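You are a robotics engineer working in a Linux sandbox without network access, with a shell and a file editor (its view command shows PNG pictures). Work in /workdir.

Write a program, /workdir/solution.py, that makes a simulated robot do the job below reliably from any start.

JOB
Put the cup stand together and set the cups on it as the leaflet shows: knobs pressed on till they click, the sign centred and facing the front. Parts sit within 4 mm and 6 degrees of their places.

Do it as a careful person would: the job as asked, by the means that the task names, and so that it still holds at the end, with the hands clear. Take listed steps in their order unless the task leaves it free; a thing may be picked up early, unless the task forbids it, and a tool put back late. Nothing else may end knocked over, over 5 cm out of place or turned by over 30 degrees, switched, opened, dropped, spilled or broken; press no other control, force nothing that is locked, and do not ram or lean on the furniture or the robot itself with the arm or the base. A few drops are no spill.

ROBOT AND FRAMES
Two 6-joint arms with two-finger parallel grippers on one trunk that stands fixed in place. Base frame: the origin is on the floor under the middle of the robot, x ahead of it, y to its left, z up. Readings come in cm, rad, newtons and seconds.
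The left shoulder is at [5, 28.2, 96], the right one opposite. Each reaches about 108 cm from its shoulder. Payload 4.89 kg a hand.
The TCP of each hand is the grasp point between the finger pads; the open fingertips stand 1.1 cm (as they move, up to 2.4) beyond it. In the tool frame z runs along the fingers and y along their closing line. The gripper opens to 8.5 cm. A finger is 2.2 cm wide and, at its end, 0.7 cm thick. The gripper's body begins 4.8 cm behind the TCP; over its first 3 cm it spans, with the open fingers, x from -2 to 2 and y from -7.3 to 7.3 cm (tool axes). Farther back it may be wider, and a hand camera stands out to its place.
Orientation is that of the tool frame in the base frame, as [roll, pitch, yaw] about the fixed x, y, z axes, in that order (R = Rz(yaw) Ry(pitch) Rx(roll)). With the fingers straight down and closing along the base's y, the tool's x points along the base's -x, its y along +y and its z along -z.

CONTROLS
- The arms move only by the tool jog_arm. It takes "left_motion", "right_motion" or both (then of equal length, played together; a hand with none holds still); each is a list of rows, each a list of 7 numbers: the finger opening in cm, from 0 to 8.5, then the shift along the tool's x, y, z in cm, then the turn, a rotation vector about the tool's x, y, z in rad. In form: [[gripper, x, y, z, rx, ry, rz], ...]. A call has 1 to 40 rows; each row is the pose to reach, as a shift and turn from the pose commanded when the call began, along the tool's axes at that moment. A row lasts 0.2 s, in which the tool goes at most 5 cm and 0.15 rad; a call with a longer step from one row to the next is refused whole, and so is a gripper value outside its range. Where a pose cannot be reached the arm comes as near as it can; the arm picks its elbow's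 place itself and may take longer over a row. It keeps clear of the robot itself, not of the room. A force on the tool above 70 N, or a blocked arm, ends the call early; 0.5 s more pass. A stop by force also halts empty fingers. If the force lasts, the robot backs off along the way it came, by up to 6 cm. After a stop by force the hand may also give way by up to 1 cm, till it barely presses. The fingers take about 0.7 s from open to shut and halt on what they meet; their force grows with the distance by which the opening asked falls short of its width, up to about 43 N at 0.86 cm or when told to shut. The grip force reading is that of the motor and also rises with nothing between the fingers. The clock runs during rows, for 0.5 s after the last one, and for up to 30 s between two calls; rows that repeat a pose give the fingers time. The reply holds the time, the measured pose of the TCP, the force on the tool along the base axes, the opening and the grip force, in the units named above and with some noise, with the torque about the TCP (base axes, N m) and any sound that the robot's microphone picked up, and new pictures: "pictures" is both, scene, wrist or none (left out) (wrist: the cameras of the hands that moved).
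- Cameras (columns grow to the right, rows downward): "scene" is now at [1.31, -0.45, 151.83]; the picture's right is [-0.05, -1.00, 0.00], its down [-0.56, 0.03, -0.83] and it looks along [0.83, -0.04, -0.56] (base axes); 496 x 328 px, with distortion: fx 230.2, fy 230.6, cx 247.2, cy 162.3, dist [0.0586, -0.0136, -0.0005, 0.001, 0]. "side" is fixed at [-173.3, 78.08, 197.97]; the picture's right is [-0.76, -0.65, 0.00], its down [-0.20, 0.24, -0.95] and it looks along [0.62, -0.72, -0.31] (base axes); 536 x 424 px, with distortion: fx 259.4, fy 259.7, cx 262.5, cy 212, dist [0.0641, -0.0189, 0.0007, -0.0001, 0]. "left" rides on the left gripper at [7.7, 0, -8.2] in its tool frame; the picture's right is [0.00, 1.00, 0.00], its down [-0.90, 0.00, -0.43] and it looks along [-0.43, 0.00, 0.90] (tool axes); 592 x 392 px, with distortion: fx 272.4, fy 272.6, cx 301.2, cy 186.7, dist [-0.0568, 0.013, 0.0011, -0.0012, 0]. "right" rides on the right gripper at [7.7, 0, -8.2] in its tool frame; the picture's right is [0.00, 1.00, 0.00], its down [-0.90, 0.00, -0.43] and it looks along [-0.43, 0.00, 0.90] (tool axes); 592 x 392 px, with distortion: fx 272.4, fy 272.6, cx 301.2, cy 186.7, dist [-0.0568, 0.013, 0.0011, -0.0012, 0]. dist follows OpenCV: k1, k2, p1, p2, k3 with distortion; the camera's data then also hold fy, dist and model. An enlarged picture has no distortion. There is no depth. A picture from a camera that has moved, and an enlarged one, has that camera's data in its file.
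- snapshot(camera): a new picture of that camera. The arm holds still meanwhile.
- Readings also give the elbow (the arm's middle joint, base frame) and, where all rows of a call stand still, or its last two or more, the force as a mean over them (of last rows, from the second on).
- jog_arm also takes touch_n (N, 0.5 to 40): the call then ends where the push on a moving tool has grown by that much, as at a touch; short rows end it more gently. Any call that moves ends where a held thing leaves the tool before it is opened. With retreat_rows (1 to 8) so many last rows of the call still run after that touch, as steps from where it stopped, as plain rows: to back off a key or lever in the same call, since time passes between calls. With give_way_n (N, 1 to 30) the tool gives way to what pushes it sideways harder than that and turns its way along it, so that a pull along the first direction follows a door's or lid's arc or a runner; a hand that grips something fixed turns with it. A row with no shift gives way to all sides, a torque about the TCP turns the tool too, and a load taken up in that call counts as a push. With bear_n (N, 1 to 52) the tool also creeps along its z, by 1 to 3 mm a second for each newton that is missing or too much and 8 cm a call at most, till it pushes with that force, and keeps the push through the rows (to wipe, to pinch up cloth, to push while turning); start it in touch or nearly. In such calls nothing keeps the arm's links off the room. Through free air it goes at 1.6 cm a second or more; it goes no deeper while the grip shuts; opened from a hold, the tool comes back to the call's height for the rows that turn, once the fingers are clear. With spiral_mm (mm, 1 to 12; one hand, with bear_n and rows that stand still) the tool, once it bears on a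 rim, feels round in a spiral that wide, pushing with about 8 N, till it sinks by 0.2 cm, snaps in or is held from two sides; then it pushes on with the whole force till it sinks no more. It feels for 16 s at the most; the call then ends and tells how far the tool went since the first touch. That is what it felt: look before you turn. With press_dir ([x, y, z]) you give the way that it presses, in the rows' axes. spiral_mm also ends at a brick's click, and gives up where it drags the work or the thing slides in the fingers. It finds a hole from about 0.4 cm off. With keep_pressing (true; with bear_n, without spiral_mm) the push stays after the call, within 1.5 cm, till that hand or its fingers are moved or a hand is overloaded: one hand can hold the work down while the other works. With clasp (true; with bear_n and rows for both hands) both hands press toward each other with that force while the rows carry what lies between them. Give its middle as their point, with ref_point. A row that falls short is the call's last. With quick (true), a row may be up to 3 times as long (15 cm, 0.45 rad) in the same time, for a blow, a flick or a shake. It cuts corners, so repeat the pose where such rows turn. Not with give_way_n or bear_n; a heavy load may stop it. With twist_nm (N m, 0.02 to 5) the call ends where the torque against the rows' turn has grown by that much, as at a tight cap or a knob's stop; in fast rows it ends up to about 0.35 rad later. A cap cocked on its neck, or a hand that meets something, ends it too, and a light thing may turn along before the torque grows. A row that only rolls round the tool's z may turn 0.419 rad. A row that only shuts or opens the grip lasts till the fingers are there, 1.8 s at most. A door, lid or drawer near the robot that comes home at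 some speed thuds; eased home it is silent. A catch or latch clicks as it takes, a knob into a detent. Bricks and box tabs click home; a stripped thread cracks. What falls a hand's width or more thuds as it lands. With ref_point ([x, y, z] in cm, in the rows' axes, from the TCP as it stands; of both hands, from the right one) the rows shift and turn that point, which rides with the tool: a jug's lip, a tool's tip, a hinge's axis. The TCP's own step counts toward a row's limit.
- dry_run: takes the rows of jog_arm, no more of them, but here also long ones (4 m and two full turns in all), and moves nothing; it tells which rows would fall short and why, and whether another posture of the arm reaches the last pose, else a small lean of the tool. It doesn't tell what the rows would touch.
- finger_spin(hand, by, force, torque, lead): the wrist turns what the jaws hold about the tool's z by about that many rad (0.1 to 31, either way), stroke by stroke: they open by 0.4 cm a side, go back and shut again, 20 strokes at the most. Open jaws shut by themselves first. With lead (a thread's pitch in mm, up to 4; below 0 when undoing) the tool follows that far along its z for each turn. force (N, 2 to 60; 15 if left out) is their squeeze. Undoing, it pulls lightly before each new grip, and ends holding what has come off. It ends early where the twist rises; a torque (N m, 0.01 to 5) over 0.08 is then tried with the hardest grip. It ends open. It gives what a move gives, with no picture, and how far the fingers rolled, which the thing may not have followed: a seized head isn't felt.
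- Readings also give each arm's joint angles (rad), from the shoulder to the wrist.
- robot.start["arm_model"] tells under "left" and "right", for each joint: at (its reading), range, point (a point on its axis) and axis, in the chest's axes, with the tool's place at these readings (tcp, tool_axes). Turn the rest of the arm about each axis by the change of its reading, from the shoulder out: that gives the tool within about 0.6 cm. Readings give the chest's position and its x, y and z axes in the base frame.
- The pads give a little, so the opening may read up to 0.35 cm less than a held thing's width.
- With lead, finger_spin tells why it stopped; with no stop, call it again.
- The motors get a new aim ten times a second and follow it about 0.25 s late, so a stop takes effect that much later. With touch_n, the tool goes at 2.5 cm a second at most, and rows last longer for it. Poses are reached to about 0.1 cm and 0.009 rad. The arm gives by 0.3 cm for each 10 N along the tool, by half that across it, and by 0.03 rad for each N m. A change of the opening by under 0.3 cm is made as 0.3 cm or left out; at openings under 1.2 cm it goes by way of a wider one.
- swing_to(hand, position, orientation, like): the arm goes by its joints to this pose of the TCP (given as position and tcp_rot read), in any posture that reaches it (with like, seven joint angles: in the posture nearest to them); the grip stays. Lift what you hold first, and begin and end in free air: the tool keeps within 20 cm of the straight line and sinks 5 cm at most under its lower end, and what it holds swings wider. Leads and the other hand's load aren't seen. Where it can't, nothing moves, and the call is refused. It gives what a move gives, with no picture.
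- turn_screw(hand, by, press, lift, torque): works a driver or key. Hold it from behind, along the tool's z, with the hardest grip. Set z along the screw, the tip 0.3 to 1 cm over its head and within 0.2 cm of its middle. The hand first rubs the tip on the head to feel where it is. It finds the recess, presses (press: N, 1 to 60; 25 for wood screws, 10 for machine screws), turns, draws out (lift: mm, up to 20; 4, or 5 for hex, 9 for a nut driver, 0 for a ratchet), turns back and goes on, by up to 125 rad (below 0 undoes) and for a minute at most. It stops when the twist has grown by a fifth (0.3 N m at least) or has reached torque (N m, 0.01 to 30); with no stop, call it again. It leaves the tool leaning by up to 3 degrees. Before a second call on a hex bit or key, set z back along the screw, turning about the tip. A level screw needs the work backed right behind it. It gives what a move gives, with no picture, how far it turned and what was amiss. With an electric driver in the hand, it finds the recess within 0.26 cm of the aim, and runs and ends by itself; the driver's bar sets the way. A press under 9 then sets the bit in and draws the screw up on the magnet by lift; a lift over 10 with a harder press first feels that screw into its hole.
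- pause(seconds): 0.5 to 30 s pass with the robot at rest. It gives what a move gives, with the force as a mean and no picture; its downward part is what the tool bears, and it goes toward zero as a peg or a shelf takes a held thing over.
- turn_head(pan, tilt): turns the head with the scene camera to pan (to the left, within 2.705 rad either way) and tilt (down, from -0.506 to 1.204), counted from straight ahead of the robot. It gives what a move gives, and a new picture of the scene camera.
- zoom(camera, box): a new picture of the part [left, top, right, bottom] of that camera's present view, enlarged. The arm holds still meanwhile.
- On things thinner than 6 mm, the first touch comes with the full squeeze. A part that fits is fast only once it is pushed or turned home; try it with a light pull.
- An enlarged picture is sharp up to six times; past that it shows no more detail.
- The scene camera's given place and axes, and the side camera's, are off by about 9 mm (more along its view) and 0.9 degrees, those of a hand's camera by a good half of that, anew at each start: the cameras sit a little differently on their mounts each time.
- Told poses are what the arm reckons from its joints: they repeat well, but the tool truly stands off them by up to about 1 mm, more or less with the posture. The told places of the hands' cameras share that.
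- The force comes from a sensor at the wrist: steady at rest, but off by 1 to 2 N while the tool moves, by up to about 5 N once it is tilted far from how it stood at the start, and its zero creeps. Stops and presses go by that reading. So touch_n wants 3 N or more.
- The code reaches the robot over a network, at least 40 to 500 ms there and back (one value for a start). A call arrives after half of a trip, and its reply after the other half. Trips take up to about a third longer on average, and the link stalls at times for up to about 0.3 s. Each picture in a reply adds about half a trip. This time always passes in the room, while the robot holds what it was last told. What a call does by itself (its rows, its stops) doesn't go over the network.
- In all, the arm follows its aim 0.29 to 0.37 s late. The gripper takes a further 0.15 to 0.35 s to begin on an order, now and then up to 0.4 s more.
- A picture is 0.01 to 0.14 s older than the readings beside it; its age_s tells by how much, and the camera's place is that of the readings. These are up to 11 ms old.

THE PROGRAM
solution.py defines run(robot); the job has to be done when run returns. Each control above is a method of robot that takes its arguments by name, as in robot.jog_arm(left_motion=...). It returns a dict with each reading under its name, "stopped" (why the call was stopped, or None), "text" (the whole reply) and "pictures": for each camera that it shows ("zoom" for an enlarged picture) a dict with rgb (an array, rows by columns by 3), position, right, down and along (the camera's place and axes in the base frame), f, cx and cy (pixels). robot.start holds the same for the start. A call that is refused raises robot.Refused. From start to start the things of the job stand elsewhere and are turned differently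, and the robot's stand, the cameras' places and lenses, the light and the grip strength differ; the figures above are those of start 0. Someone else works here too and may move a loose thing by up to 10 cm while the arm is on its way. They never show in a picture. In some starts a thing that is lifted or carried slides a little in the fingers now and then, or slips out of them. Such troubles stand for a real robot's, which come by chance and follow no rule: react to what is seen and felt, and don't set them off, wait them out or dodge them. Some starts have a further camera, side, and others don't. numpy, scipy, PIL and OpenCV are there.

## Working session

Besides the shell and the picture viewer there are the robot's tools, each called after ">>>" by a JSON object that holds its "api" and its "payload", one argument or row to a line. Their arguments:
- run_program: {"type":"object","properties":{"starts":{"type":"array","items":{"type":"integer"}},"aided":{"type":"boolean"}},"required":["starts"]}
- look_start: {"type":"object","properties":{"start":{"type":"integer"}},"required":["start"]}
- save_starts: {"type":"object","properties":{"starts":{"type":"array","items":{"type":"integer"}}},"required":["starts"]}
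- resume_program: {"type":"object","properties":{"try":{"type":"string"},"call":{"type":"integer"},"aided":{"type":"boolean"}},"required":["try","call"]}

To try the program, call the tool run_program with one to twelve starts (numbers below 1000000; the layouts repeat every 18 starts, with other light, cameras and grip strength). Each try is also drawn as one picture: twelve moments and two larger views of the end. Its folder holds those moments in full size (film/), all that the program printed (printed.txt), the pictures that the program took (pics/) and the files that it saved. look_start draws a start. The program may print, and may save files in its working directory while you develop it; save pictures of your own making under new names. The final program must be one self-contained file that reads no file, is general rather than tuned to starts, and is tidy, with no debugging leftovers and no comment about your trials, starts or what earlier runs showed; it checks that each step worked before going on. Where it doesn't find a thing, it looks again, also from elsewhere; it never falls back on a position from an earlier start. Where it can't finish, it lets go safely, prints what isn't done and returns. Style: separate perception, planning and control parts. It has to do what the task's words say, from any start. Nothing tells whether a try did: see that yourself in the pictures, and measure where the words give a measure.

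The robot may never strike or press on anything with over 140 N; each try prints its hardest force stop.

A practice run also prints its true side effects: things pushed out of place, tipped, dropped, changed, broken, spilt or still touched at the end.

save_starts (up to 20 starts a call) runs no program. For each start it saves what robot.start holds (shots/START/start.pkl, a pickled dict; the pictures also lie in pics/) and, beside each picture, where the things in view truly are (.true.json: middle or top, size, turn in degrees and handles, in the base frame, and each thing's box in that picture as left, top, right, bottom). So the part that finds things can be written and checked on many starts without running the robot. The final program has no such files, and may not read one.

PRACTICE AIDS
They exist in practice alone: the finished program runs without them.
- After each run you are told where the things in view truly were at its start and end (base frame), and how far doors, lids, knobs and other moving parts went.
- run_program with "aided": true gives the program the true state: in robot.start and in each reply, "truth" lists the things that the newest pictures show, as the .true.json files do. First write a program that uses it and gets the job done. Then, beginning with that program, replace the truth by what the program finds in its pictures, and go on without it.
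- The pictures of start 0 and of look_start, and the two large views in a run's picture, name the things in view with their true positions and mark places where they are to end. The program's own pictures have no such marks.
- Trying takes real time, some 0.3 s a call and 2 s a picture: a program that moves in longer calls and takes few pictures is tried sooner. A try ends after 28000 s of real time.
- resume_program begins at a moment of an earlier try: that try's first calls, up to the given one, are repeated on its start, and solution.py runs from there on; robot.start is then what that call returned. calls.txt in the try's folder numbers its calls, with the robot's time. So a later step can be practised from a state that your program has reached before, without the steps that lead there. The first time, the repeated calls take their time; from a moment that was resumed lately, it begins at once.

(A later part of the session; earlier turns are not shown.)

```bash
cd /workdir/dev && wc -l src/*.py && cat mk.sh off.py show.sh sub.py
```

```text
   331 src/a_geometry.py
   190 src/b_parts.py
    61 src/c_picture.py
   127 src/d1_fit.py
   196 src/d2_search.py
    89 src/d2z_swarm.py
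   400 src/d3_scene.py
   164 src/e_arm.py
   429 src/f1_grips.py
    35 src/f2_views.py
   116 src/g_control.py
   468 src/h_job.py
  2606 total
#!/bin/bash
cd /workdir
if [ "$1" = final ]; then cat dev/src/*.py > solution.py; else cat dev/src/*.py dev/wrap.py $1 > solution.py; fi
python -m py_compile solution.py && python -m pyflakes solution.py 2>/dev/null | grep -v "imported but\|redefinition" | head; wc -l solution.py
"""offline helpers"""
import sys, glob, pickle, time, types
from PIL import Image
SRC=''.join(open(f).read() for f in sorted(glob.glob('/workdir/dev/src/*.py')))
exec(compile(SRC,'/tmp/all.py','exec')); open('/tmp/all.py','w').write(SRC)
np.set_printoptions(precision=2,suppress=True,linewidth=200)
def load_log(path):
    D=pickle.load(open(path,'rb')); hands={s:types.SimpleNamespace(side=s,mount=np.eye(4)) for s in('left','right')}
    pics=[]
    for d in D['log']:
        p=Picture(d['data'],hands[d['side']],fingers(d['opening']).grown(.3).moved(d['pose'])); p.tag=d['tag']; p.tool=d['pose']; pics.append(p)
    return D['truth'],hands,pics
def true_things(truth,z=73):
    out=[]
    for t in truth:
        for key,sh in (('stand base',BASE),('stepped',SIDE),('post',POST),('shelf',SHELF),('sipping cup',CUP),('cup sign',SIGN),('black knob',KNOB)):
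            if key in t['name']:
                out.append(Thing(sh,upright(*t['centre'][:2],t['foot_top_z'][0],math.radians(t['yaw'])),t['name'].split()[0] if sh is CUP else ''))
    return out
def overlay(p,things,others=(),k=1.5):
    im=(255*np.clip(p.rgb*(110/p.rgb.mean())/255,0,1)**.8).astype(np.uint8); im=cv2.resize(im,None,fx=k,fy=k,interpolation=cv2.INTER_CUBIC)
    if things:
        r=visible_edges(things,others,p,p.pose[:3,3])
        for u in p.pixels(r[:,MID]) if len(r) else []: cv2.circle(im,tuple(np.round(((u+.5)*k-.5)*16).astype(int)),20,(0,255,0),-1,cv2.LINE_AA,4)
    return im
def sheet(ims,cols,path='/tmp/s.png',w=None):
    w=w or ims[0].shape[1]; h=int(ims[0].shape[0]*w/ims[0].shape[1])
    ims=[cv2.resize(i,(w,h),interpolation=cv2.INTER_AREA) for i in ims]
    while len(ims)%cols: ims.append(ims[0]*0)
    Image.fromarray(np.vstack([np.hstack(ims[i:i+cols]) for i in range(0,len(ims),cols)])).save(path)
def six(T): return np.r_[T[:3,3],np.degrees(turn_vector(T[:3,:3]))]
def load_scenes():
    out={}; names={s.name:s for s in (BASE,SIDE,SHELF,KNOB,POST,SIGN,CUP,RACK,HOLDER)}
    for k,(table,leaf,things) in pickle.load(open('/workdir/dev/scenes.pkl','rb')).items():
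        sc=Scene(73.); sc.bare=GRID[...,1]<46; sc.table=table; sc.leaflet=Thing(LEAFLET,leaf); sc.things=[Thing(names[n],P.copy(),c) for n,P,c in things]; sc.base=sc.things[0]; sc.centre=sc.base.pose[:2,3].copy()
        for t in sc.things:
            if t.shape is SIGN and t.pose[0,1]<0: t.pose=t.pose@upright(0,0,0,math.pi)
        out[k]=sc
    return out
ARMS=[types.SimpleNamespace(side=s,arm=Arm(s)) for s in('left','right')]
import json
NAMES={s.name:s for s in (BASE,SIDE,SHELF,KNOB,POST,SIGN,CUP,RACK,HOLDER)}
def load_pic(path,mount,opening,side='left',tint=None):
    d=json.load(open(path[:-4]+'.json')); d['rgb']=np.asarray(Image.open(path).convert('RGB'))
    tool=rigid(pose(d['position'],np.array([d['right'],d['down'],d['along']]).T))@inverse(CAMERA)
    h=types.SimpleNamespace(side=side,mount=mount,table_tint=tint,pose=tool,opening=opening)
    p=Picture(d,h); p.tool=tool; return p
def load_state(path):
    D=pickle.load(open(path,'rb')); sc=Scene(D['height']); sc.table=D['table']; sc.centre=D['centre']; sc.bare=D.get('bare',np.ones(GRID.shape[:2],bool)); sc.leaflet=Thing(LEAFLET,D['leaflet'])
    sc.things=[Thing(NAMES[n],rigid(P),c) for n,P,c in D['things']]; sc.base=sc.things[D['base']]
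    for s,k in zip(sc.seats,D['parts']): s.part=None if k is None else sc.things[k]
    sc.last_seen=D.get('last_seen',{})
    return sc,D['hands']
def load_survey(run):
    hands={s:types.SimpleNamespace(side=s,mount=np.eye(4),table_tint=None) for s in('left','right')}; out=[]
    fs=[f for f in sorted(glob.glob(f'/workdir/runs/{run}/pics/*.png')) if '/000_' not in f]
    for f,side in zip(fs,'llrrllllrrrr'):
        p=load_pic(f,None,8.5); p.hand=hands['left' if side=='l' else 'right']; out.append(p)
    return hands,out
import re,functools
@functools.cache
def pic_files(run):
    calls=[int(l.split()[0]) for l in open(f'/workdir/runs/{run}/calls.txt') if l.split()[-1] in('zoom','snapshot')]
    fs=[f for f in sorted(glob.glob(f'/workdir/runs/{run}/pics/*.png'),key=lambda f:int(f.split('/')[-1].split('_')[0])) if '/000_' not in f]
    return dict(zip(calls,fs))
def state_before(run,call):
    fs=[f for f in glob.glob(f'/workdir/runs/{run}/state_*.pkl') if int(f.split('_')[-1][:-4])<=call]
    return load_state(max(fs,key=lambda f:int(f.split('_')[-1][:-4])))
def pic_at(run,call):
    """the picture of that call, with the hand that moved last"""
    for l in open(f'/workdir/runs/{run}/dev.log'):
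        m=re.match(r' #(\d+) t\d+ (.) n.* op ([\d.]+)',l)
        if m and int(m.group(1))<call: s,op=m.group(2),float(m.group(3))
    sc,hands=state_before(run,max(call,70)); k=int(s=='r')
    p=load_pic(pic_files(run)[call],hands[k][0],op,['left','right'][k],hands[k][1]); p.opening=op; return p
def held_cases(shape,runs):
    out=[]
    for run in runs:
        first=False
        for l in open(f'/workdir/runs/{run}/dev.log'):
            m=re.match(r'BRING (.*?) (left|right) cost \S+ grip \[(.*?)\] tilt (\S+)',l)
            if m:
                name=m.group(1); pos=np.array(m.group(3).split(),float); first=name.endswith(shape.name)
                if first: g=min(grips(shape),key=lambda g:norm(g.pose[:3,3]-pos)+abs(math.acos(min(1,-g.pose[2,2]))-float(m.group(4)))); tilt=float(m.group(4))*np.sign(g.pose[0,2]+1e-9)
            m=re.match(r'  f\d+_held\w+ #(\d+)',l)
            if m and first: out.append((run,int(m.group(1)),name,g,tilt)); first=False
    return out
RUNS16=[f'016_start{k}' for k in (114,115,118,119,121,122,124)]
#!/bin/bash
# show.sh run from to : log lines between call numbers, without plain moves unless 4th arg
python - "$@" <<'PY'
import sys,re
r,a,b=sys.argv[1],int(sys.argv[2]),int(sys.argv[3]); n=0
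for l in open(f'/workdir/runs/{r}/dev.log'):
    m=re.match(r' #(\d+)',l) or re.match(r'  f\d+_\w+ #(\d+)',l)
    if m: n=int(m.group(1))
    if a<=n<=b:
        if len(sys.argv)<5 and (l.startswith(" ~") or re.match(r' #\d+ t\d+ . n\d+ g[\d.]+  -> .*\] +$',l.rstrip('\n')) or l.startswith(('LIFT','LET_GO','  misfit [0. 0.]')) or (l.startswith('  gone?') and 'False' in l)): continue
        print(re.sub(' +',' ',l.rstrip())[:170])
PY
def sub(p,*pairs):
    p='/workdir/dev/'+p; s=open(p).read()
    for a,b in pairs:
        assert s.count(a)>=1,(p,a)
        s=s.replace(a,b)
    open(p,'w').write(s)
def between(p,a,b,new):
    p='/workdir/dev/'+p; s=open(p).read(); i=s.index(a); j=s.index(b,i) if b else len(s)
    open(p,'w').write(s[:i]+new+s[j:])
```

```bash
cd /workdir/dev && cat src/h_job.py
```

```text
# =============================================================================
# THE JOB
# =============================================================================

TRIES = 8
LOOK_HEIGHT = 4.5
LOW = 17.0


class Job:
    def __init__(self, robot):
        self.hands = [Hand(robot, side) for side in ("left", "right")]
        self.scene, self.missed = Scene(0.0), None

    def do(self):
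        """Fills the first empty seat, again and again.  After a setback it frees the hands and looks anew."""
        tries, trouble = collections.Counter(), None
        while True:
            seat = next(iter(self.scene.empty_seats()), None)
            tries[seat] += 1
            if tries[seat] > TRIES:
                raise trouble or Setback("the work does not get on")
            try:
                if not self.scene.things:
                    self.survey()
                elif trouble or not seat:
                    self.free_hands()
                    self.look_again()
                seat, trouble = next(iter(self.scene.empty_seats()), None), None
                if not seat:
                    return
                self.fill(seat)
            except Setback as setback:
                trouble = setback

    def finish(self):
        """Leaves both hands empty and clear, as far as that can be done."""
        self.free_hands()
        for hand in self.hands:
            with contextlib.suppress(Setback):
                self.rest(hand)

    # ---- Getting about ----

    def other(self, hand):
        return self.hands[hand is self.hands[0]]

    def nearest(self, thing):
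        return min(self.hands, key=lambda hand: norm(hand.arm.shoulder - thing.middle()))

    def go(self, hand, goal):
        """Takes a free way to the goal, and feels its way on the last stretch down among the things."""
        body, other = hand.body(), self.other(hand)
        obstacles = self.scene.obstacles(hand.load) + other.arm.solid(other.pose, other.body())
        route = hand.arm.route(hand.pose, goal, body, obstacles, *((2, self.scene.hazard) if hand.load else (4,)))
        if route is None:
            raise Setback("there is no free way")
        route, descent = [hand.pose] + route, []
        while (len(route) > 1 and route[-1][2, 3] < route[-2][2, 3] - 0.3
               and body.moved(route[-1]).corners()[:, 2].min() < self.scene.height + LOW):
            descent.insert(0, route.pop())
        if route[1:] and not hand.follow(route[1:]) or descent and not hand.follow(descent, touch_n=2.5 * TOUCH):
            raise Setback(hand.stopped)
        if norm(hand.pose[:3, 3] - goal[:3, 3]) > 1:
            raise Setback("the arm fell short")

    def rest(self, hand):
        if apart(hand.pose, rest_pose(hand.arm)) > 1:
            self.go(hand, rest_pose(hand.arm))

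    def travel(self, hand, goal):
        self.rest(self.other(hand))
        self.go(hand, goal)

    def free_hands(self):
        for hand, step in itertools.product(self.hands, (self.put_back, self.lay_down)):
            with contextlib.suppress(Setback):
                step(hand)

    # ---- Looking ----

    def look_at(self, hand, point, yaw, distance, tilt, points=None):
        floor = max(thing.corners()[:, 2].max() for thing in self.scene.things) + 2
        self.travel(hand, view_pose(hand.arm, point, yaw, distance, tilt, floor))
        return hand.picture(points)

    def survey(self):
        """Finds the table and all that is on it, and calibrates the hands' cameras on the base."""
        pictures, albums = [], []
        for hand in self.hands:
            hand.mount = np.eye(4)
            hand.rise(SAFE_HEIGHT - 2 - hand.pose[2, 3], 4.0)
            for place in survey_poses(hand.arm):
                hand.move(place, 4.0)
                pictures.append(hand.picture())
            hand.move(rest_pose(hand.arm), 4.0)
        scene = self.scene = Scene(table_height(pictures))
        for hand in self.hands:
            albums.append([picture for picture in pictures if picture.hand is hand])
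            hand.table_tint = table_tint(albums[-1], scene.height)
        survey = Survey(pictures, scene.height)
        scene.table = survey.table_outline()
        for scene.base in base_sightings(survey, scene):
            if calibrate(scene.base, [album + self.look_round_base(album[0].hand) for album in albums]):
                break
        else:
            raise Setback("the base was not found")
        scene.height, scene.centre, scene.things = scene.base.pose[2, 3], scene.base.pose[:2, 3].copy(), [scene.base]
        survey = Survey(pictures, scene.height)
        scene.table = survey.table_outline()
        scene.leaflet = find_leaflet(survey, scene)
        find_kit(survey, scene)
        scene.bare = survey.bare_table() | covered(Solid.union(thing.solid().grown(2.5) for thing in scene.things))
        self.search(pictures)

    def look_round_base(self, hand):
        base, pictures = self.scene.base, []
        for view in BASE_VIEWS:
            hand.move(view_pose(hand.arm, base.pose[:3, 3], *view, self.scene.height + 24), 4.0)
            pictures.append(hand.picture(base.corners()))
        hand.move(rest_pose(hand.arm), 4.0)
        return pictures

    def look_again(self):
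        pictures = []
        for hand in self.hands:
            for place in survey_poses(hand.arm):
                self.travel(hand, place)
                pictures.append(hand.picture())
        refresh(self.scene, pictures)
        self.search(pictures)

    def search(self, pictures):
        """Looks, from more and more places, for the parts that are missing, and takes a look at the sign's face and ends."""
        scene = self.scene
        for hand in (None, *self.hands):
            if hand and any(missing(scene, seat) for seat in scene.seats):
                views = search_views(hand.arm, np.append(scene.centre, scene.height))
                pictures = pictures + [self.look_at(hand, *view) for view in views]
            for seat in scene.seats:
                if missing(scene, seat) and seat is next(s for s in scene.seats if s.name == seat.name):
                    self.find_strays(Survey(pictures, scene.height), seat)
        for sign in scene.others(*scene.stand()):
            if sign.shape is SIGN:
                picture = self.look_at(self.nearest(sign), sign.middle(), 0, 34, 0.5, sign.solid().grown(1.5).corners())
                face_print(sign, picture)
                track(scene, [sign], [picture], ON_TABLE, 0.5, guesses=nudges(sign))

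    def find_strays(self, survey, seat):
        """Takes a close look at each place where the pictures may show a missing part for the seat."""
        scene = self.scene
        for shape in PACKED:
            find_packed(survey, scene, shape)
        for thing in stray_sightings(survey, scene, seat)[:missing(scene, seat) + 2] if missing(scene, seat) else []:
            around = thing.solid().grown(3.0).corners()
            pictures = [self.look_at(self.nearest(thing), thing.middle(), *view, around) for view in CHECK_VIEWS]
            if identify(scene, thing, pictures):
                scene.things.append(thing)
            if not missing(scene, seat):
                break

    # ---- Handling a part ----

    def take(self, transfer):
        hand, thing, grip = transfer.hand, transfer.thing, transfer.grip
        hand.grip = grip.opening
        self.travel(hand, hand.arm.drawn_in(shift(z=LOOK_HEIGHT) @ transfer.start @ grip.pose))
        if not find_again(self.scene, thing, hand.picture(thing.corners())):
            if thing.shape not in PACKED_DEPTH or thing is self.missed:
                self.scene.forget(thing)
            self.missed = thing
            raise Setback(f"the {thing.name} is not where it was")
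        thing.pose = transfer.start = like_pose(thing.shape, thing.pose, transfer.start)
        self.grasp(transfer, shift(z=3.0) @ thing.pose @ grip.pose)

    def grasp(self, transfer, approach):
        hand, thing, grip = transfer.hand, transfer.thing, transfer.grip
        hand.transfer = transfer
        hand.move(approach, 1.0)
        if not hand.move(thing.pose @ grip.pose, 0.5, touch_n=TOUCH):
            raise Setback(f"the fingers met something beside the {thing.name}")
        hand.set_fingers(0)
        if not hand.holds():
            raise Setback(f"the fingers missed the {thing.name}")
        hand.load, hand.hold = thing, inverse(grip.pose)

    def lift(self, hand):
        if not hand.rise(lift_out(hand.load), 0.5) or not hand.holds():
            raise Setback(f"the {hand.load.name} did not come up")

    def check_hold(self, hand, pictures):
        """Measures how the part lies in the fingers.  False if the pictures do not tell."""
        if not hand.holds():
            raise Setback(f"the {hand.load.name} has left the fingers")
        found = track_load(self.scene, hand.load, pictures, hand.pads())
        hand.hold = inverse(hand.pose) @ hand.load.pose
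        return found

    def let_go(self, hand, way=UP):
        opening, hand.load, hand.transfer = hand.transfer.grip.opening, None, None
        hand.set_fingers(opening)
        hand.move(hand.arm.drawn_in(shift(*LOOK_HEIGHT * way) @ hand.pose, 0.5), 1.0)

    def hand_over(self, transfer):
        """Passes the load to the other hand."""
        giver, thing, taker, grip = transfer.hand, transfer.thing, transfer.onward.hand, transfer.onward.grip
        self.travel(giver, transfer.goal @ transfer.grip.pose)
        taker.grip = grip.opening
        self.go(taker, thing.pose @ grip.pose @ shift(z=-7.0))
        self.check_hold(giver, [hand.picture(thing.corners()) for hand in self.hands])
        try:
            self.grasp(transfer.onward, thing.pose @ grip.pose @ shift(z=-5.0))
        finally:
            leaver = giver if taker.load else taker
            self.let_go(leaver, -leaver.pose[:3, 2])

    def lower(self, hand, home, depth):
        """Lowers the load, with care at the rim of a hollow so deep, until it rests.  Tells how far above home."""
        def proud():
            return hand.pose[2, 3] - home[2, 3]

        free = hand.sink(proud() - depth - 0.3) and hand.creep(proud() - max(depth - 0.5, 0)) and hand.sink(proud() + HOVER)
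        if free or not hand.holds():
            raise Setback(f"the {hand.load.name} found nothing to rest on")
        return proud()

    def feel_in(self, hand, home, depth):
        """Feels about for the hollow until the load rests at home, or well below where it rested on the rim."""
        spots, heights = pecks(home), {}
        while spots:
            spot = spots.pop(0)
            hand.settle(shift(*spot, hand.pose[2, 3] - home[2, 3]) @ home)
            heights[spot] = self.lower(hand, home, depth)
            rim = max(heights.values())
            inside = [tried for tried, height in heights.items()
                      if height < np.clip(rim - depth / 2, 0.1 + depth / 4, 0.8 * depth) or abs(rim - depth - height) < 0.12]
            if spot in inside:
                return True
            hand.rise(0.3 + depth * (abs(heights[spot] - depth) > 0.2), 0.4)
            spots = inside + spots
        return False

    def push_in(self, hand, home, depth):
        """Lowers the load until it rests, feels round in a spiral if that is on a rim, and presses it down.

        The sign may end higher than home, as it may have slid in the fingers unseen.
        """
        def proud():
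            return hand.pose[2, 3] - home[2, 3]

        if hand.sink(proud() + HOVER) or not hand.holds():
            raise Setback(f"the {hand.load.name} found nothing to rest on")
        if proud() > depth - 0.25:
            hand.press(10, spiral_mm=3)
        if proud() > 0.3:
            hand.press(12, 1.0)
        return proud() < (0.85 if hand.load.shape is SIGN else 0.45) * depth

    def set_in(self, hand, home, depth):
        return (self.feel_in if hand.load.shape in (SIDE, POST, CUP) else self.push_in)(hand, home, depth)

    def put_down(self, hand, place, depth=0.0):
        """Sets the load down at the place, which may lie so deep in a hollow."""
        thing = hand.load
        self.travel(hand, shift(z=depth + HOVER) @ place @ inverse(hand.hold))
        self.check_hold(hand, [hand.picture(thing.corners())])
        home = place @ inverse(hand.hold)
        hand.settle(shift(z=depth + HOVER) @ home)
        if thing.shape in PACKED_DEPTH and depth:
            down = self.set_in(hand, home, depth)
        else:
            down = not hand.sink(depth + HOVER + 0.5) and hand.pose[2, 3] < home[2, 3] + 1.0
        if not down:
            raise Setback(f"the {thing.name} cannot be set down")
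        self.let_go(hand)
        thing.pose = place

    def put_back(self, hand):
        """Opens a hand that has lost its part; a part that it still holds well goes back to where it came from."""
        if hand.load:
            hand.set_fingers(0)
            if hand.holds():
                hand.rise(3.0)
                self.put_down(hand, hand.transfer.start, socket_depth(hand.load))
            if not hand.load or hand.opening > 0.3:
                return
            self.scene.forget(hand.load)
        if hand.transfer:
            self.let_go(hand)

    def lay_down(self, hand):
        """Lowers what the hand holds, on a free spot if it can, and eases the fingers open.  How it lies is yet to be seen."""
        if hand.load:
            with contextlib.suppress(Setback):
                self.travel(hand, plan_laying(self.scene, hand))
            self.scene.forget(hand.load)
            drop = hand.load.corners()[:, 2].min() - self.scene.height + 1.0
            hand.move(shift(z=-drop) @ hand.pose, 0.3, touch_n=TOUCH)
            hand.set_fingers(max(hand.opening, hand.transfer.grip.width) + 0.3)
            self.let_go(hand)

    def set_aside(self, transfer):
        hand, thing = transfer.hand, transfer.thing
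        self.take(transfer)
        self.lift(hand)
        self.put_down(hand, transfer.goal)
        if not find_again(self.scene, thing, hand.picture(thing.corners())):
            self.scene.forget(thing)
            raise Setback(f"the {thing.name} is not where it was put")

    def snatch(self, things):
        """Gets one of these parts out of its awkward place, if it can.  Either way they are to be looked for anew."""
        transfer = next(filter(None, (plan_snatch(self.scene, self.hands, thing) for thing in things)), None)
        if transfer:
            self.take(transfer)
            self.lift(transfer.hand)
            self.lay_down(transfer.hand)
        for thing in things:
            self.scene.forget(thing)
        raise Setback(f"a {things[0].name} lies where it cannot be taken well")

    # ---- The base ----

    def place_base(self):
        scene = self.scene
        site = plan_site(scene, self.hands)
        later = scene.foreseen(site, scene.steps[2][-1])
        for knob in sorted(scene.loose(scene.steps[2][-1]), key=lambda thing: thing.pose[0, 3]):
            if knob in in_the_way(scene, site) or taking_cost(later, self.hands, knob, knob.pose) > 6:
                transfer = plan_parking(scene, self.hands, knob, swept(scene.base, site), later)
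                if transfer:
                    self.set_aside(transfer)
                elif knob in in_the_way(scene, site):
                    self.snatch([knob])
        if misfit(scene.base, site) < (0.5, 0.03):
            return
        transfer = plan_slide(scene, self.hands, site)
        if not transfer:
            raise Setback("the base cannot be slid")
        hand = transfer.hand
        self.take(transfer)
        hand.follow([place @ inverse(hand.hold) for place in slide(scene.base.pose, site, 0.6)[1:]])
        self.let_go(hand)
        scene.base.pose = site
        pictures = [self.look_at(hand, site[:3, 3], *view) for view in BASE_VIEWS[:2]]
        if not relocate(scene, [scene.base], Survey(pictures, scene.height)):
            raise Setback("the base is not where it was slid")

    # ---- Filling a seat ----

    def fill(self, seat):
        """Fills the seat, or takes one step toward that.  What lies loose on the stand is dealt with first."""
        scene = self.scene
        if missing(scene, seat):
            raise Setback(f"a {seat.name} was not found")
        riders = scene.riders()
        if not riders and scene.stand() == [scene.base]:
            self.place_base()
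        things = [thing for thing in scene.loose(seat) if thing in riders or not riders]
        transfer = things and plan_seat(scene, self.hands, seat, things)
        if transfer:
            return self.bring(transfer, seat)
        detours = [plan_stopover(scene, self.hands, thing, seat) for thing in things]
        detours += [plan_parking(scene, self.hands, thing, Solid.of(), scene) for thing in riders if not things]
        if any(detours):
            return self.set_aside(min(filter(None, detours), key=lambda transfer: transfer.cost))
        self.snatch(things or riders)

    def bring(self, transfer, seat):
        self.take(transfer)
        self.lift(transfer.hand)
        if transfer.onward:
            self.hand_over(transfer)
            transfer = transfer.onward
        hand, thing = transfer.hand, transfer.thing
        above = shift(z=seat.depth + HOVER) @ transfer.goal
        self.travel(hand, above @ inverse(hand.hold))
        for _ in range(3):
            if not self.line_up(hand, seat):
                self.look_from_higher(hand, seat)
            if self.insert(hand, seat):
                break
        else:
            raise Setback(f"the {seat.name} does not go in")
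        self.let_go(hand)
        thing.pose = like_pose(seat.shape, self.scene.place_of(seat), thing.pose)
        if seat.shape is KNOB and not hand.sounds:
            self.scene.forget(thing)
            raise Setback("a knob did not click")
        if seat.shape is not KNOB and not self.sits_well(hand, seat, thing):
            raise Setback(f"the {seat.name} is not seen to sit well")
        seat.part = thing

    def aim(self, hand, seat, height=0.0):
        """The tool's pose at which the held part would be so high over its seat."""
        place = self.scene.place_of(seat) @ shift(z=height)
        return like_pose(seat.shape, place, hand.load.pose) @ inverse(hand.hold)

    def measure(self, hand, seat, spread=SETTLED, slack=0.4):
        """Sees in one picture how the part lies in the fingers and where the stand is.  False if it does not tell."""
        scene, place = self.scene, self.scene.place_of(seat)
        around = np.vstack([hand.load.corners(), Solid.of(((-4, 4), (-4, 4), (-2, 0))).moved(place).corners()])
        pictures = [hand.picture(around)]
        return self.check_hold(hand, pictures) and track(scene, scene.stand(), pictures, spread, slack, place)

    def line_up(self, hand, seat):
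        """Brings the held part to just above its seat.  False if the pictures are of no help in that."""
        for _ in range(3):
            if not self.measure(hand, seat):
                return False
            goal = self.aim(hand, seat, seat.depth + HOVER)
            off, angle = misfit(hand.load, goal @ hand.hold)
            hand.settle(goal)
            if off < 0.3 and angle < 0.04:
                break
        return True

    def look_from_higher(self, hand, seat):
        self.go(hand, hand.arm.drawn_in(self.aim(hand, seat, seat.depth + HOVER + 6)))
        if not self.measure(hand, seat, ON_TABLE, 0.8):
            raise Setback(f"the {seat.name} and its seat cannot be made out")
        self.go(hand, self.aim(hand, seat, seat.depth + HOVER))

    def insert(self, hand, seat):
        """Lowers the part into its seat and presses it home.  False, with the part lifted again, if it does not go in."""
        home, hand.sounds = self.aim(hand, seat), ""
        done = self.set_in(hand, home, seat.depth)
        proud = hand.pose[2, 3] - home[2, 3]
        if not done:
            hand.rise(seat.depth + HOVER - proud, 0.4)
        elif seat.shape is KNOB:
            for force in (20, 35, 52):
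                if not hand.sounds:
                    hand.press(force, 1.4)
        elif seat.shape is not CUP and proud > 0.15:
            hand.press(12, 1.0)
        return done

    def sits_well(self, hand, seat, thing):
        """Looks at the part, from one place after another, until it is seen to sit well."""
        scene, pictures = self.scene, []
        points = np.vstack([thing.corners(), Solid.of(((-7, 7), (-7, 7), (0, 0))).moved(thing.pose).corners()])
        for view in CHECK_VIEWS:
            pictures.append(self.look_at(hand, points.mean(0), *view, points))
            if seat.shape in (POST, SIGN) and len(pictures) < 2 or not track(scene, scene.stand(), pictures, ON_TABLE, 1.0):
                continue
            place = thing.pose = like_pose(seat.shape, scene.place_of(seat), thing.pose)
            guesses = {CUP: tilts(thing, 0.14), SIGN: nudges(thing)}.get(seat.shape, [])
            if track(scene, [thing], pictures, IN_SEAT, 0.5, guesses=guesses) and is_seated(seat, place, thing):
                thing.pose = thing.pose if seat.shape in (POST, SIGN) else place
                return True
        if not identify(scene, thing, pictures):
            scene.forget(thing)
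        return False


def run(robot):
    job = Job(robot)
    try:
        job.do()
    except Setback as setback:
        print(f"Stopped, because {setback}.")
    job.finish()
    undone = collections.Counter(seat.name for seat in job.scene.empty_seats())
    if undone:
        print("Not in place:", ", ".join(f"{count} x {name}" for name, count in undone.items()))
```

```bash
cd /workdir/dev && cat src/d3_scene.py
```

```text
# ---- What is known of the room ----


class Scene:
    """The table, the base, the other things on it and the parts that are in their seats."""

    def __init__(self, height):
        self.height = height
        self.table = self.bare = self.centre = self.base = self.leaflet = None
        self.things, self.last_seen = [], {}
        self.steps = leaflet_steps()
        self.seats = [seat for step in self.steps for seat in step]

    def stand(self):
        return [self.base] + [seat.part for seat in self.seats if seat.part]

    def empty_seats(self):
        return [seat for seat in self.seats if not seat.part]

    def place_of(self, seat):
        """The seat's pose in the room.  The sign's follows the slots, as the posts have some play."""
        place = self.base.pose @ seat.pose
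        slots = [apply(inverse(place) @ thing.pose, (0, 0, 18.5)) for thing in self.stand() if thing.shape is POST]
        if seat.shape is SIGN and len(slots) == 2:
            (x0, y0, _), (x1, y1, _) = slots
            return place @ upright(0, (y0 + y1) / 2, 0, math.atan((y1 - y0) / (x1 - x0)))
        return place

    def others(self, *left_out):
        return [thing for thing in self.things if thing not in left_out]

    def packed_with(self, rack):
        """A rack or holder and the parts that stand in it."""
        return [rack] + [thing for thing in self.others(rack) if rack.solid().contains(thing.pose[None, :3, 3])[0]]

    def forget(self, thing):
        self.things, self.last_seen[thing.name] = [self.base] + self.others(self.base, thing), thing.pose
        for seat in self.seats:
            seat.part = None if seat.part is thing else seat.part

    def with_only(self, *things):
        scene = copy.copy(self)
        scene.things = list(things)
        return scene

    def foreseen(self, site, seat):
        """The scene as it will be when the base is at the site and it is this seat's turn."""
        earlier = self.seats[:self.seats.index(seat)]
        used_up = {other.shape for other in earlier} - {seat.shape}
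        return self.with_only(Thing(BASE, site), *[Thing(other.shape, site @ other.pose) for other in earlier],
                              *[thing for thing in self.others(*self.stand()) if thing.shape not in used_up])

    def loose(self, seat):
        """The parts that could go into the seat."""
        return [thing for thing in self.others(*self.stand()) if (thing.shape, thing.colour) == (seat.shape, seat.colour)]

    def berths(self, part):
        """The free places in the rack, in the holder and on the stand that are made for such a part."""
        places = [thing.pose @ place for thing in self.things for shape, place in PACKED.get(thing.shape, [])
                  if shape is part.shape] + [self.place_of(seat) for seat in self.seats if seat.shape is part.shape]
        twins = [thing for thing in self.others(part) if thing.shape is part.shape]
        return [place for place in places if all(misfit(twin, place)[0] > 1.5 for twin in twins)]

    def riders(self):
        """The loose parts that lie on the stand."""
        room = Solid.of(((-13.2, 13.2), (-11.4, 11.4), (0, 30))).moved(self.base.pose)
        return [thing for thing in self.others(*self.stand()) if thing.shape in FALLEN and thing.solid().gap(room) < 0]

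    def inset(self, points):
        """How far inside the table's outline the points lie."""
        start, way = self.table, unit(np.roll(self.table, -1, 0) - self.table)
        return ((points[..., None, :2] - start) * way[:, ::-1] * (-1, 1)).sum(-1).min(-1)

    def hazard(self, points):
        """How bad it would be if a part fell from these points: the higher and the nearer to the table's edge, the worse."""
        height = points[..., 2] - self.height
        return 0.008 * height ** 2 + 0.5 * np.maximum(5 + height / 2 - self.inset(points), 0)

    def furniture(self):
        """The table, the leaflet, and the chest that stands back from the table's right front corner."""
        front, right = self.table.min(0)
        solid = Solid.of(((front, 140), (right, 140), (self.height - 5, self.height)),
                         ((front + 26, 140), (right - 100, right - 3.5), (0, self.height + 22)),
                         ((front + 23, 140), (right - 100, right - 17), (0, self.height + 22)))
        return solid + self.leaflet.solid() if self.leaflet else solid

    def obstacles(self, *left_out):
        return Solid.union([self.furniture()] + [thing.solid() for thing in self.others(*left_out)])

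    def open_area(self, *left_out):
        """The cells of the table, round the base, on which no known thing stands."""
        area = (self.inset(GRID) > 0.5) & (np.linalg.norm(GRID - self.centre, axis=2) < 62) & (GRID[..., 0] < 120)
        if self.leaflet:
            area &= ~covered(Solid.of(((-23, 23), (-3, 50), (0, 1))).moved(self.leaflet.pose))
        return area & ~covered(Solid.union(thing.solid() for thing in self.others(*left_out)).grown(0.6))

    def floors(self):
        """The levels over the table on which a part may have come to lie, each with its cells."""
        floors = {0.0: self.open_area(*self.things)}
        for thing in self.things:
            if thing.shape in (BASE, SHELF, RACK):
                level = round(2 * (thing.corners()[:, 2].max() - self.height)) / 2
                floors[level] = floors.get(level, False) | covered(thing.solid().grown(1.0))
        return floors


def base_sightings(survey, scene):
    """Where the base may be, the likeliest first.  The cameras are not calibrated yet, so its turn is left open."""
    def merit(candidate):
        score, place = candidate
        bases = [Thing(BASE, place @ upright(0, 0, 0, yaw)) for yaw in (0, QUARTER)]
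        return score * max(sum(fit([base], [picture], (2, 2, 1, 0, 0, 0.1), 2.0).support for picture in survey.pictures)
                           for base in bases)

    candidates = survey.candidates([Thing(BASE, np.eye(4))], scene.inset(GRID) > 5, 2)
    return [Thing(BASE, place) for _, place in sorted(candidates, key=merit, reverse=True)]


def base_guesses(base, pictures):
    """Poses near that of the base for a range of table heights, the likeliest first."""
    survey, near = Survey(pictures, base.pose[2, 3]), np.linalg.norm(GRID - base.pose[:2, 3], axis=2) < 8
    guesses = [(score, place @ shift(z=lift - 0.7)) for lift in range(-3, 5)
               for score, place in survey.candidates([Thing(BASE, shift(z=lift))], near, 1)]
    return [place for _, place in sorted(guesses, key=lambda guess: -guess[0])]


def calibrate(base, albums):
    """Finds both the base and each camera's place on its hand, from a list of pictures by each.  False if it cannot."""
    def adjust(pictures, height_spread, slacks):
        hand = pictures[0].hand
        for slack in slacks:
            match = fit([base], pictures, (2, 2, height_spread, 0, 0, 0.2), slack,
                        mount_spread=(0.6,) * 3 + (0.012,) * 3, pads=slack < 0.4)
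            hand.mount, base.pose = hand.mount @ match.mount, match.motion @ base.pose
        return match.support

    first, second = albums
    first[0].hand.mount = second[0].hand.mount = np.eye(4)
    tries = []
    for guess in base_guesses(base, first + second):
        first[0].hand.mount, base.pose = np.eye(4), guess
        for slacks in ((1.6, 0.5), (0.5,), (0.5,)):
            tries.append((adjust(first, 2.0, slacks), first[0].hand.mount, base.pose))
            base.pose = base.pose @ upright(0, 0, 0, math.pi)
        if max(entry[0] for entry in tries) > 0.92:
            break
    _, first[0].hand.mount, base.pose = max(tries, key=lambda entry: entry[0])
    adjust(first, 2.0, [0.3])
    height = base.pose[2, 3]
    adjust(second, 2.0, (1.6, 0.5, 0.3))
    base.pose = shift(z=(height - base.pose[2, 3]) / 2) @ base.pose
    return min([adjust(album, 0, [0.3]) for album in albums]) > 0.8


def find_leaflet(survey, scene):
    near = np.linalg.norm(GRID - scene.base.pose[:2, 3], axis=2) < 32
    score, place = survey.candidates([Thing(LEAFLET_FOOT, np.eye(4))], near, 1)[0]
    if score > 0.25:
        return Thing(LEAFLET, place @ upright(0, 0, 0, 0 if place[0, 1] > 0 else math.pi))


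def find_packed(survey, scene, shape):
    """Adds to the scene the rack or the holder, if it still lacks it, and the parts that stand in it."""
    if not any(thing.shape is shape for thing in scene.things):
        group = [Thing(shape, np.eye(4))] + [Thing(*entry) for entry in PACKED[shape]]
        for _, things in survey.find(group, scene.open_area()):
            scene.things += things
    survey.look_past([thing for thing in scene.things if thing.shape in (SIDE, POST, SIGN)])


def find_upright(survey, scene, shape):
    """Adds to the scene the parts of this shape that stand upright on the table."""
    for seat in (step[0] for step in scene.steps if step[0].shape is shape):
        for _, things in survey.find([Thing(shape, np.eye(4), seat.colour)], scene.open_area(), missing(scene, seat)):
            scene.things += things


def find_kit(survey, scene):
    """Adds to the scene what is laid out on the table.  The shelves come early, lest one be taken for the holder."""
    for shape in (RACK, SHELF, HOLDER, CUP, KNOB):
        (find_packed if shape in PACKED else find_upright)(survey, scene, shape)


def missing(scene, seat):
    """How many parts of the seat's kind are not accounted for."""
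    return sum(other.name == seat.name and not other.part for other in scene.seats) - len(scene.loose(seat))


def distinct(sightings, gap):
    """Of scores and things, the best first, those that are not near a better one."""
    kept = []
    for score, thing in sorted(sightings, key=lambda sighting: -sighting[0]):
        if all(norm(thing.middle() - other.middle()) > gap for _, other in kept):
            kept.append((score, thing))
    return kept


def level_guesses(survey, scene, kind, near):
    """Scores and poses of such a part lying level, whichever way up and on whatever floor."""
    for level, cells in scene.floors().items():
        survey.look_past([thing for thing in scene.things if set(made_of(thing)) & set(made_of(kind, True))
                          or thing.corners()[:, 2].max() > scene.height + level + 3])
        for rest, area in itertools.product([resting(kind.shape)] + FALLEN[kind.shape], (near, ~near)):
            thing = kind.moved(shift(z=level) @ rest)
            for score, place in survey.candidates([thing], cells & area, 2):
                if score > FAINTEST_SIGHTING:
                    yield score * (1 if area is near else 0.4), thing.moved(place)


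def stray_sightings(survey, scene, seat):
    """Where a missing part for the seat may be; the likeliest first."""
    kind = Thing(seat.shape, np.eye(4), seat.colour)
    origin = kind.moved(scene.last_seen.get(kind.name, scene.base.pose)).middle()
    near = np.linalg.norm(GRID - origin[:2], axis=2) < (24 if kind.name in scene.last_seen else 45)
    guesses, sightings = list(level_guesses(survey, scene, kind, near)), []
    if seat.shape.symmetry <= 2:
        allowed = (scene.bare & near).astype(np.uint8)
        guesses += distinct(Swarm(survey, scene.things, kind, cv2.dilate(allowed, np.ones((9, 9))) > 0).search(origin), 1.5)[:6]
    for score, thing in guesses:
        match = fit([thing], survey.pictures, FREE, 1.2, scene.things)
        sightings.append((score * match.support ** 2, thing.moved(match.motion)))
    for place in scene.berths(kind):
        match = fit([kind.moved(place)], survey.pictures, IN_SEAT, 0.8, scene.things)
        if match.good:
            sightings.append((match.support, kind.moved(match.motion @ place)))
    return [thing for _, thing in distinct([entry for entry in sightings if entry[0] > 0.03 and fits_in(scene, entry[1], 1.0)], 4)]


def fits_in(scene, thing, tolerance):
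    """Whether the thing could be there, given where the table and the other things are."""
    if any(misfit(thing, place)[0] < 1.5 for place in scene.berths(thing)):
        return True
    for other in scene.others(thing):
        hollowed = other.shape in (BASE, RACK, HOLDER)
        if other.solid().contains(thing.middle()[None])[0] if hollowed else thing.solid().gap(other.solid()) < -tolerance:
            return False
    return thing.corners()[:, 2].min() > scene.height - tolerance


def identify(scene, thing, pictures):
    """Works out from close pictures how a stray part lies.  False if it is not there."""
    pivot = shift(*thing.middle())
    if np.ptp(thing.shape.corners, axis=0).max() < 6:
        floor = upright(*pivot[:2, 3], thing.corners()[:, 2].min())
        rests = [resting(thing.shape, pitch=k * math.pi / 4) for k in (0, 1, 3)] + FALLEN[thing.shape]
        rests = [Thing(thing.shape, rest) for rest in rests]
        guesses = [floor @ upright(0, 0, 0, yaw) @ rest.pose @ inverse(thing.pose)
                   for rest in rests for yaw in yaws_of(rest, math.pi / 6)]
    else:
        flips = [half_turn(thing.shape, axis) for axis in range(3)]
        if thing.shape is POST:
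            flips += [flip @ upright(0, 0, 0, QUARTER) for flip in flips[1:]]
        guesses = [about(thing.pose, flip) for flip in flips if thing.shape is SHELF or (thing.pose @ flip)[2, 2] > -0.5]
        guesses += tilts(thing, 0.15) + nudges(thing) * (thing.shape is SIGN)
    found = any([track(scene, [thing], pictures, FREE, slack, guesses=some) for slack, some in ((1.2, guesses), (0.3, []))])
    found = found and (thing.shape is KNOB or fit([thing], pictures, STEADY, 0.1, scene.others(thing)).support > 0.7)
    if thing.shape is SIGN and thing.is_fallen() and scene.last_seen.get(thing.name, thing.pose)[:, 0] @ thing.pose[:, 0] < 0:
        thing.pose = thing.pose @ half_turn(SIGN, 1)
    return found and fits_in(scene, thing, 0.5) and looks_like(thing, pictures)


def looks_like(thing, pictures):
    """Whether the pictures show the thing's material where it is."""
    shares = []
    for picture in pictures:
        chance = materials(picture)
        inside = picture.mask(thing.shape.screen.moved(thing.pose)) & ~picture.mask(picture.screen)
        shares += [sum(chance[name][inside].mean() for name in made_of(thing))] if inside.any() else []
    return max(shares, default=0) > 0.25


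# ---- Keeping up with what moves ----

STEADY = (0.02, 0.02, 0.02, 0.002, 0.002, 0.002)
SETTLED = (0.15, 0.15, 0, 0, 0, 0.006)
IN_SEAT = (0.3, 0.3, 0.3, 0.1, 0.1, 0.05)
HELD = (0.09, 0.1, 0.07, 0.004, 0.005, 0.004)
SLIPPED = (0.6, 0.1, 0.6, 0.006, 0.15, 0.006)


def track(scene, things, pictures, spread, slack, pivot=None, guesses=()):
    """Corrects the poses of things that move as one, trying each guessed motion too.  False if they are not found."""
    best, best_merit = None, 0.0
    for guess, bonus in [(np.eye(4), 0.02)] + [(guess, 0.0) for guess in guesses]:
        match = fit([thing.moved(guess) for thing in things], pictures, spread, slack, scene.others(*things), pivot)
        if match.good and match.merit + bonus > best_merit:
            best, best_merit = match.motion @ guess, match.merit + bonus
    for thing in things if best is not None else []:
        thing.pose = best @ thing.pose
    return best is not None


def find_again(scene, thing, picture):
    """Corrects a thing's pose from just above it.  Seen so, edge on, the sign's ends are too faint to go by."""
    before = thing.pose
    found = track(scene, [thing], [picture], ON_TABLE, 0.8)
    if thing.shape is SIGN and not thing.is_fallen():
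        thing.pose = thing.pose @ shift((inverse(thing.pose) @ before)[0, 3])
    return found


def slips(shape):
    """The ways in which the part may have moved between the pads, each with its spread and its unlikelihood.

    The hand's camera sees the sign edge on, so it can tell only how far that one is off to the side.
    """
    if shape is SIGN:
        return [((0, aside, 0, 0, 0, 0), HELD, abs(aside) / 3) for aside in (0, -0.15, 0.15)]
    turns = [(0, swing) for swing in (0, -0.09, 0.09, -0.2, 0.2)] + [(-0.12, 0), (0.12, 0)] * (shape is CUP)
    downs = (0, 0.5, 1.0) + (1.6, 2.3) * (shape in (SIDE, POST))
    spread = np.maximum(SLIPPED, (0, 0, 0, 0.1 * (shape is CUP), 0, 0))
    return [((0,) * 6, HELD, 0.0)] + [((0, 0, down, cant, swing, 0), spread, 0.08 + 0.05 * down + 0.2 * math.hypot(cant, swing))
                                      for down in downs for cant, swing in turns]


def track_load(scene, thing, pictures, pads):
    """Corrects the pose of a thing in the fingers, whose pads touch it at that pose.  False if it is not found."""
    best, best_merit = None, 0.0
    for slip, spread, doubt in slips(thing.shape):
        guess = about(pads, twist(slip))
        match = fit([thing.moved(guess)], pictures, spread, 0.6, scene.others(thing), pads)
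        if match.good and match.merit - doubt > best_merit:
            best, best_merit = match.motion @ guess, match.merit - doubt
    if best is not None:
        thing.pose = best @ thing.pose
    return best is not None


def relocate(scene, group, survey):
    """Follows a group of things that may have been pushed about, but not turned by much.  False if it is not found."""
    anchor = group[0].pose
    near = np.linalg.norm(GRID - anchor[:2, 3], axis=2) < 20
    yaws = yaw_of(anchor) + np.arange(-0.6, 0.61, 0.06)
    places = survey.candidates([thing.moved(inverse(anchor)) for thing in group], near, 2, yaws)
    guesses = [place @ inverse(anchor) for score, place in places if score > FAINTEST_SIGHTING]
    return track(scene, group, survey.pictures, ON_TABLE, 1.0, guesses=guesses)


def is_gone(scene, thing, pictures):
    """Whether the pictures show the thing's place without it."""
    match = fit([thing], pictures, (0.15, 0.15, 0.1, 0.01, 0.01, 0.01), 0.4, scene.others(thing))
    return match.seen >= 10 and match.support < 0.42


def refresh(scene, pictures):
    """Brings the scene up to date: follows what is about in its place and forgets what is not."""
    survey = Survey(pictures, scene.height)
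    groups = [scene.stand()] + [scene.packed_with(thing) for thing in scene.things if thing.shape in PACKED]
    for group in groups:
        relocate(scene, group, survey)
    held = [thing for group in groups for thing in group[1:] if thing.shape is not KNOB]
    for thing in held + scene.others(*itertools.chain(*groups)):
        if (thing in held or not track(scene, [thing], pictures, ON_TABLE, 0.8)) and is_gone(scene, thing, pictures):
            scene.forget(thing)


def like_pose(shape, place, present):
    """Of the poses in which the part looks the same at that place, the one nearest to the present one."""
    spin = yaw_of(inverse(place) @ present)
    return place @ upright(0, 0, 0, spin if shape.symmetry > 2 else spin - wrap(spin, 2 * math.pi / shape.symmetry))


def misfit(thing, place):
    """How far the thing's middle is off from that place, and by what angle it is turned against it."""
    error = inverse(like_pose(thing.shape, place, thing.pose)) @ thing.pose
    middle = apply(inverse(thing.pose), thing.middle())
    return norm(apply(error, middle) - middle), norm(turn_vector(error[:3, :3]))


def is_seated(seat, place, thing):
    off, angle = misfit(thing, place)
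    return off < 0.3 and angle < 0.07 and lean_of(inverse(place) @ thing.pose) < seat.lean


def tilts(thing, angle):
    """Motions that lean the thing to four sides about its middle."""
    pivot = pose(thing.middle(), None if thing.is_fallen() else thing.pose[:3, :3])
    return [about(pivot, twist((0, 0, 0, x, y, 0))) for x, y in ((angle, 0), (-angle, 0), (0, angle), (0, -angle))]


def nudges(thing):
    """Motions that shift the thing along its length."""
    return [about(thing.pose, shift(x)) for x in (-1.2, -0.6, 0.6, 1.2)]


def half_turn(shape, axis):
    """Half a turn about one of the part's own axes through its middle."""
    return about(shift(*Thing(shape, np.eye(4)).middle()), pose(rotation=turn(math.pi * np.eye(3)[axis])))


def face_print(sign, picture):
    """Turns the sign's pose about if the face that the picture shows is not what that pose makes it."""
    side = np.sign(apply(inverse(sign.pose), picture.pose[:3, 3])[1])
    points = np.array([(x, 0.27 * side, z) for x in np.arange(-7, 7, 0.13) for z in np.arange(2, 3.6, 0.2)])
    share = face_shows(picture, sign, points, ["red", "dark wood"])
    if share is not None and (share > 0.08) == (side > 0):
        sign.pose = sign.pose @ half_turn(SIGN, 0 if sign.is_fallen() else 2)
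    return share is not None
```

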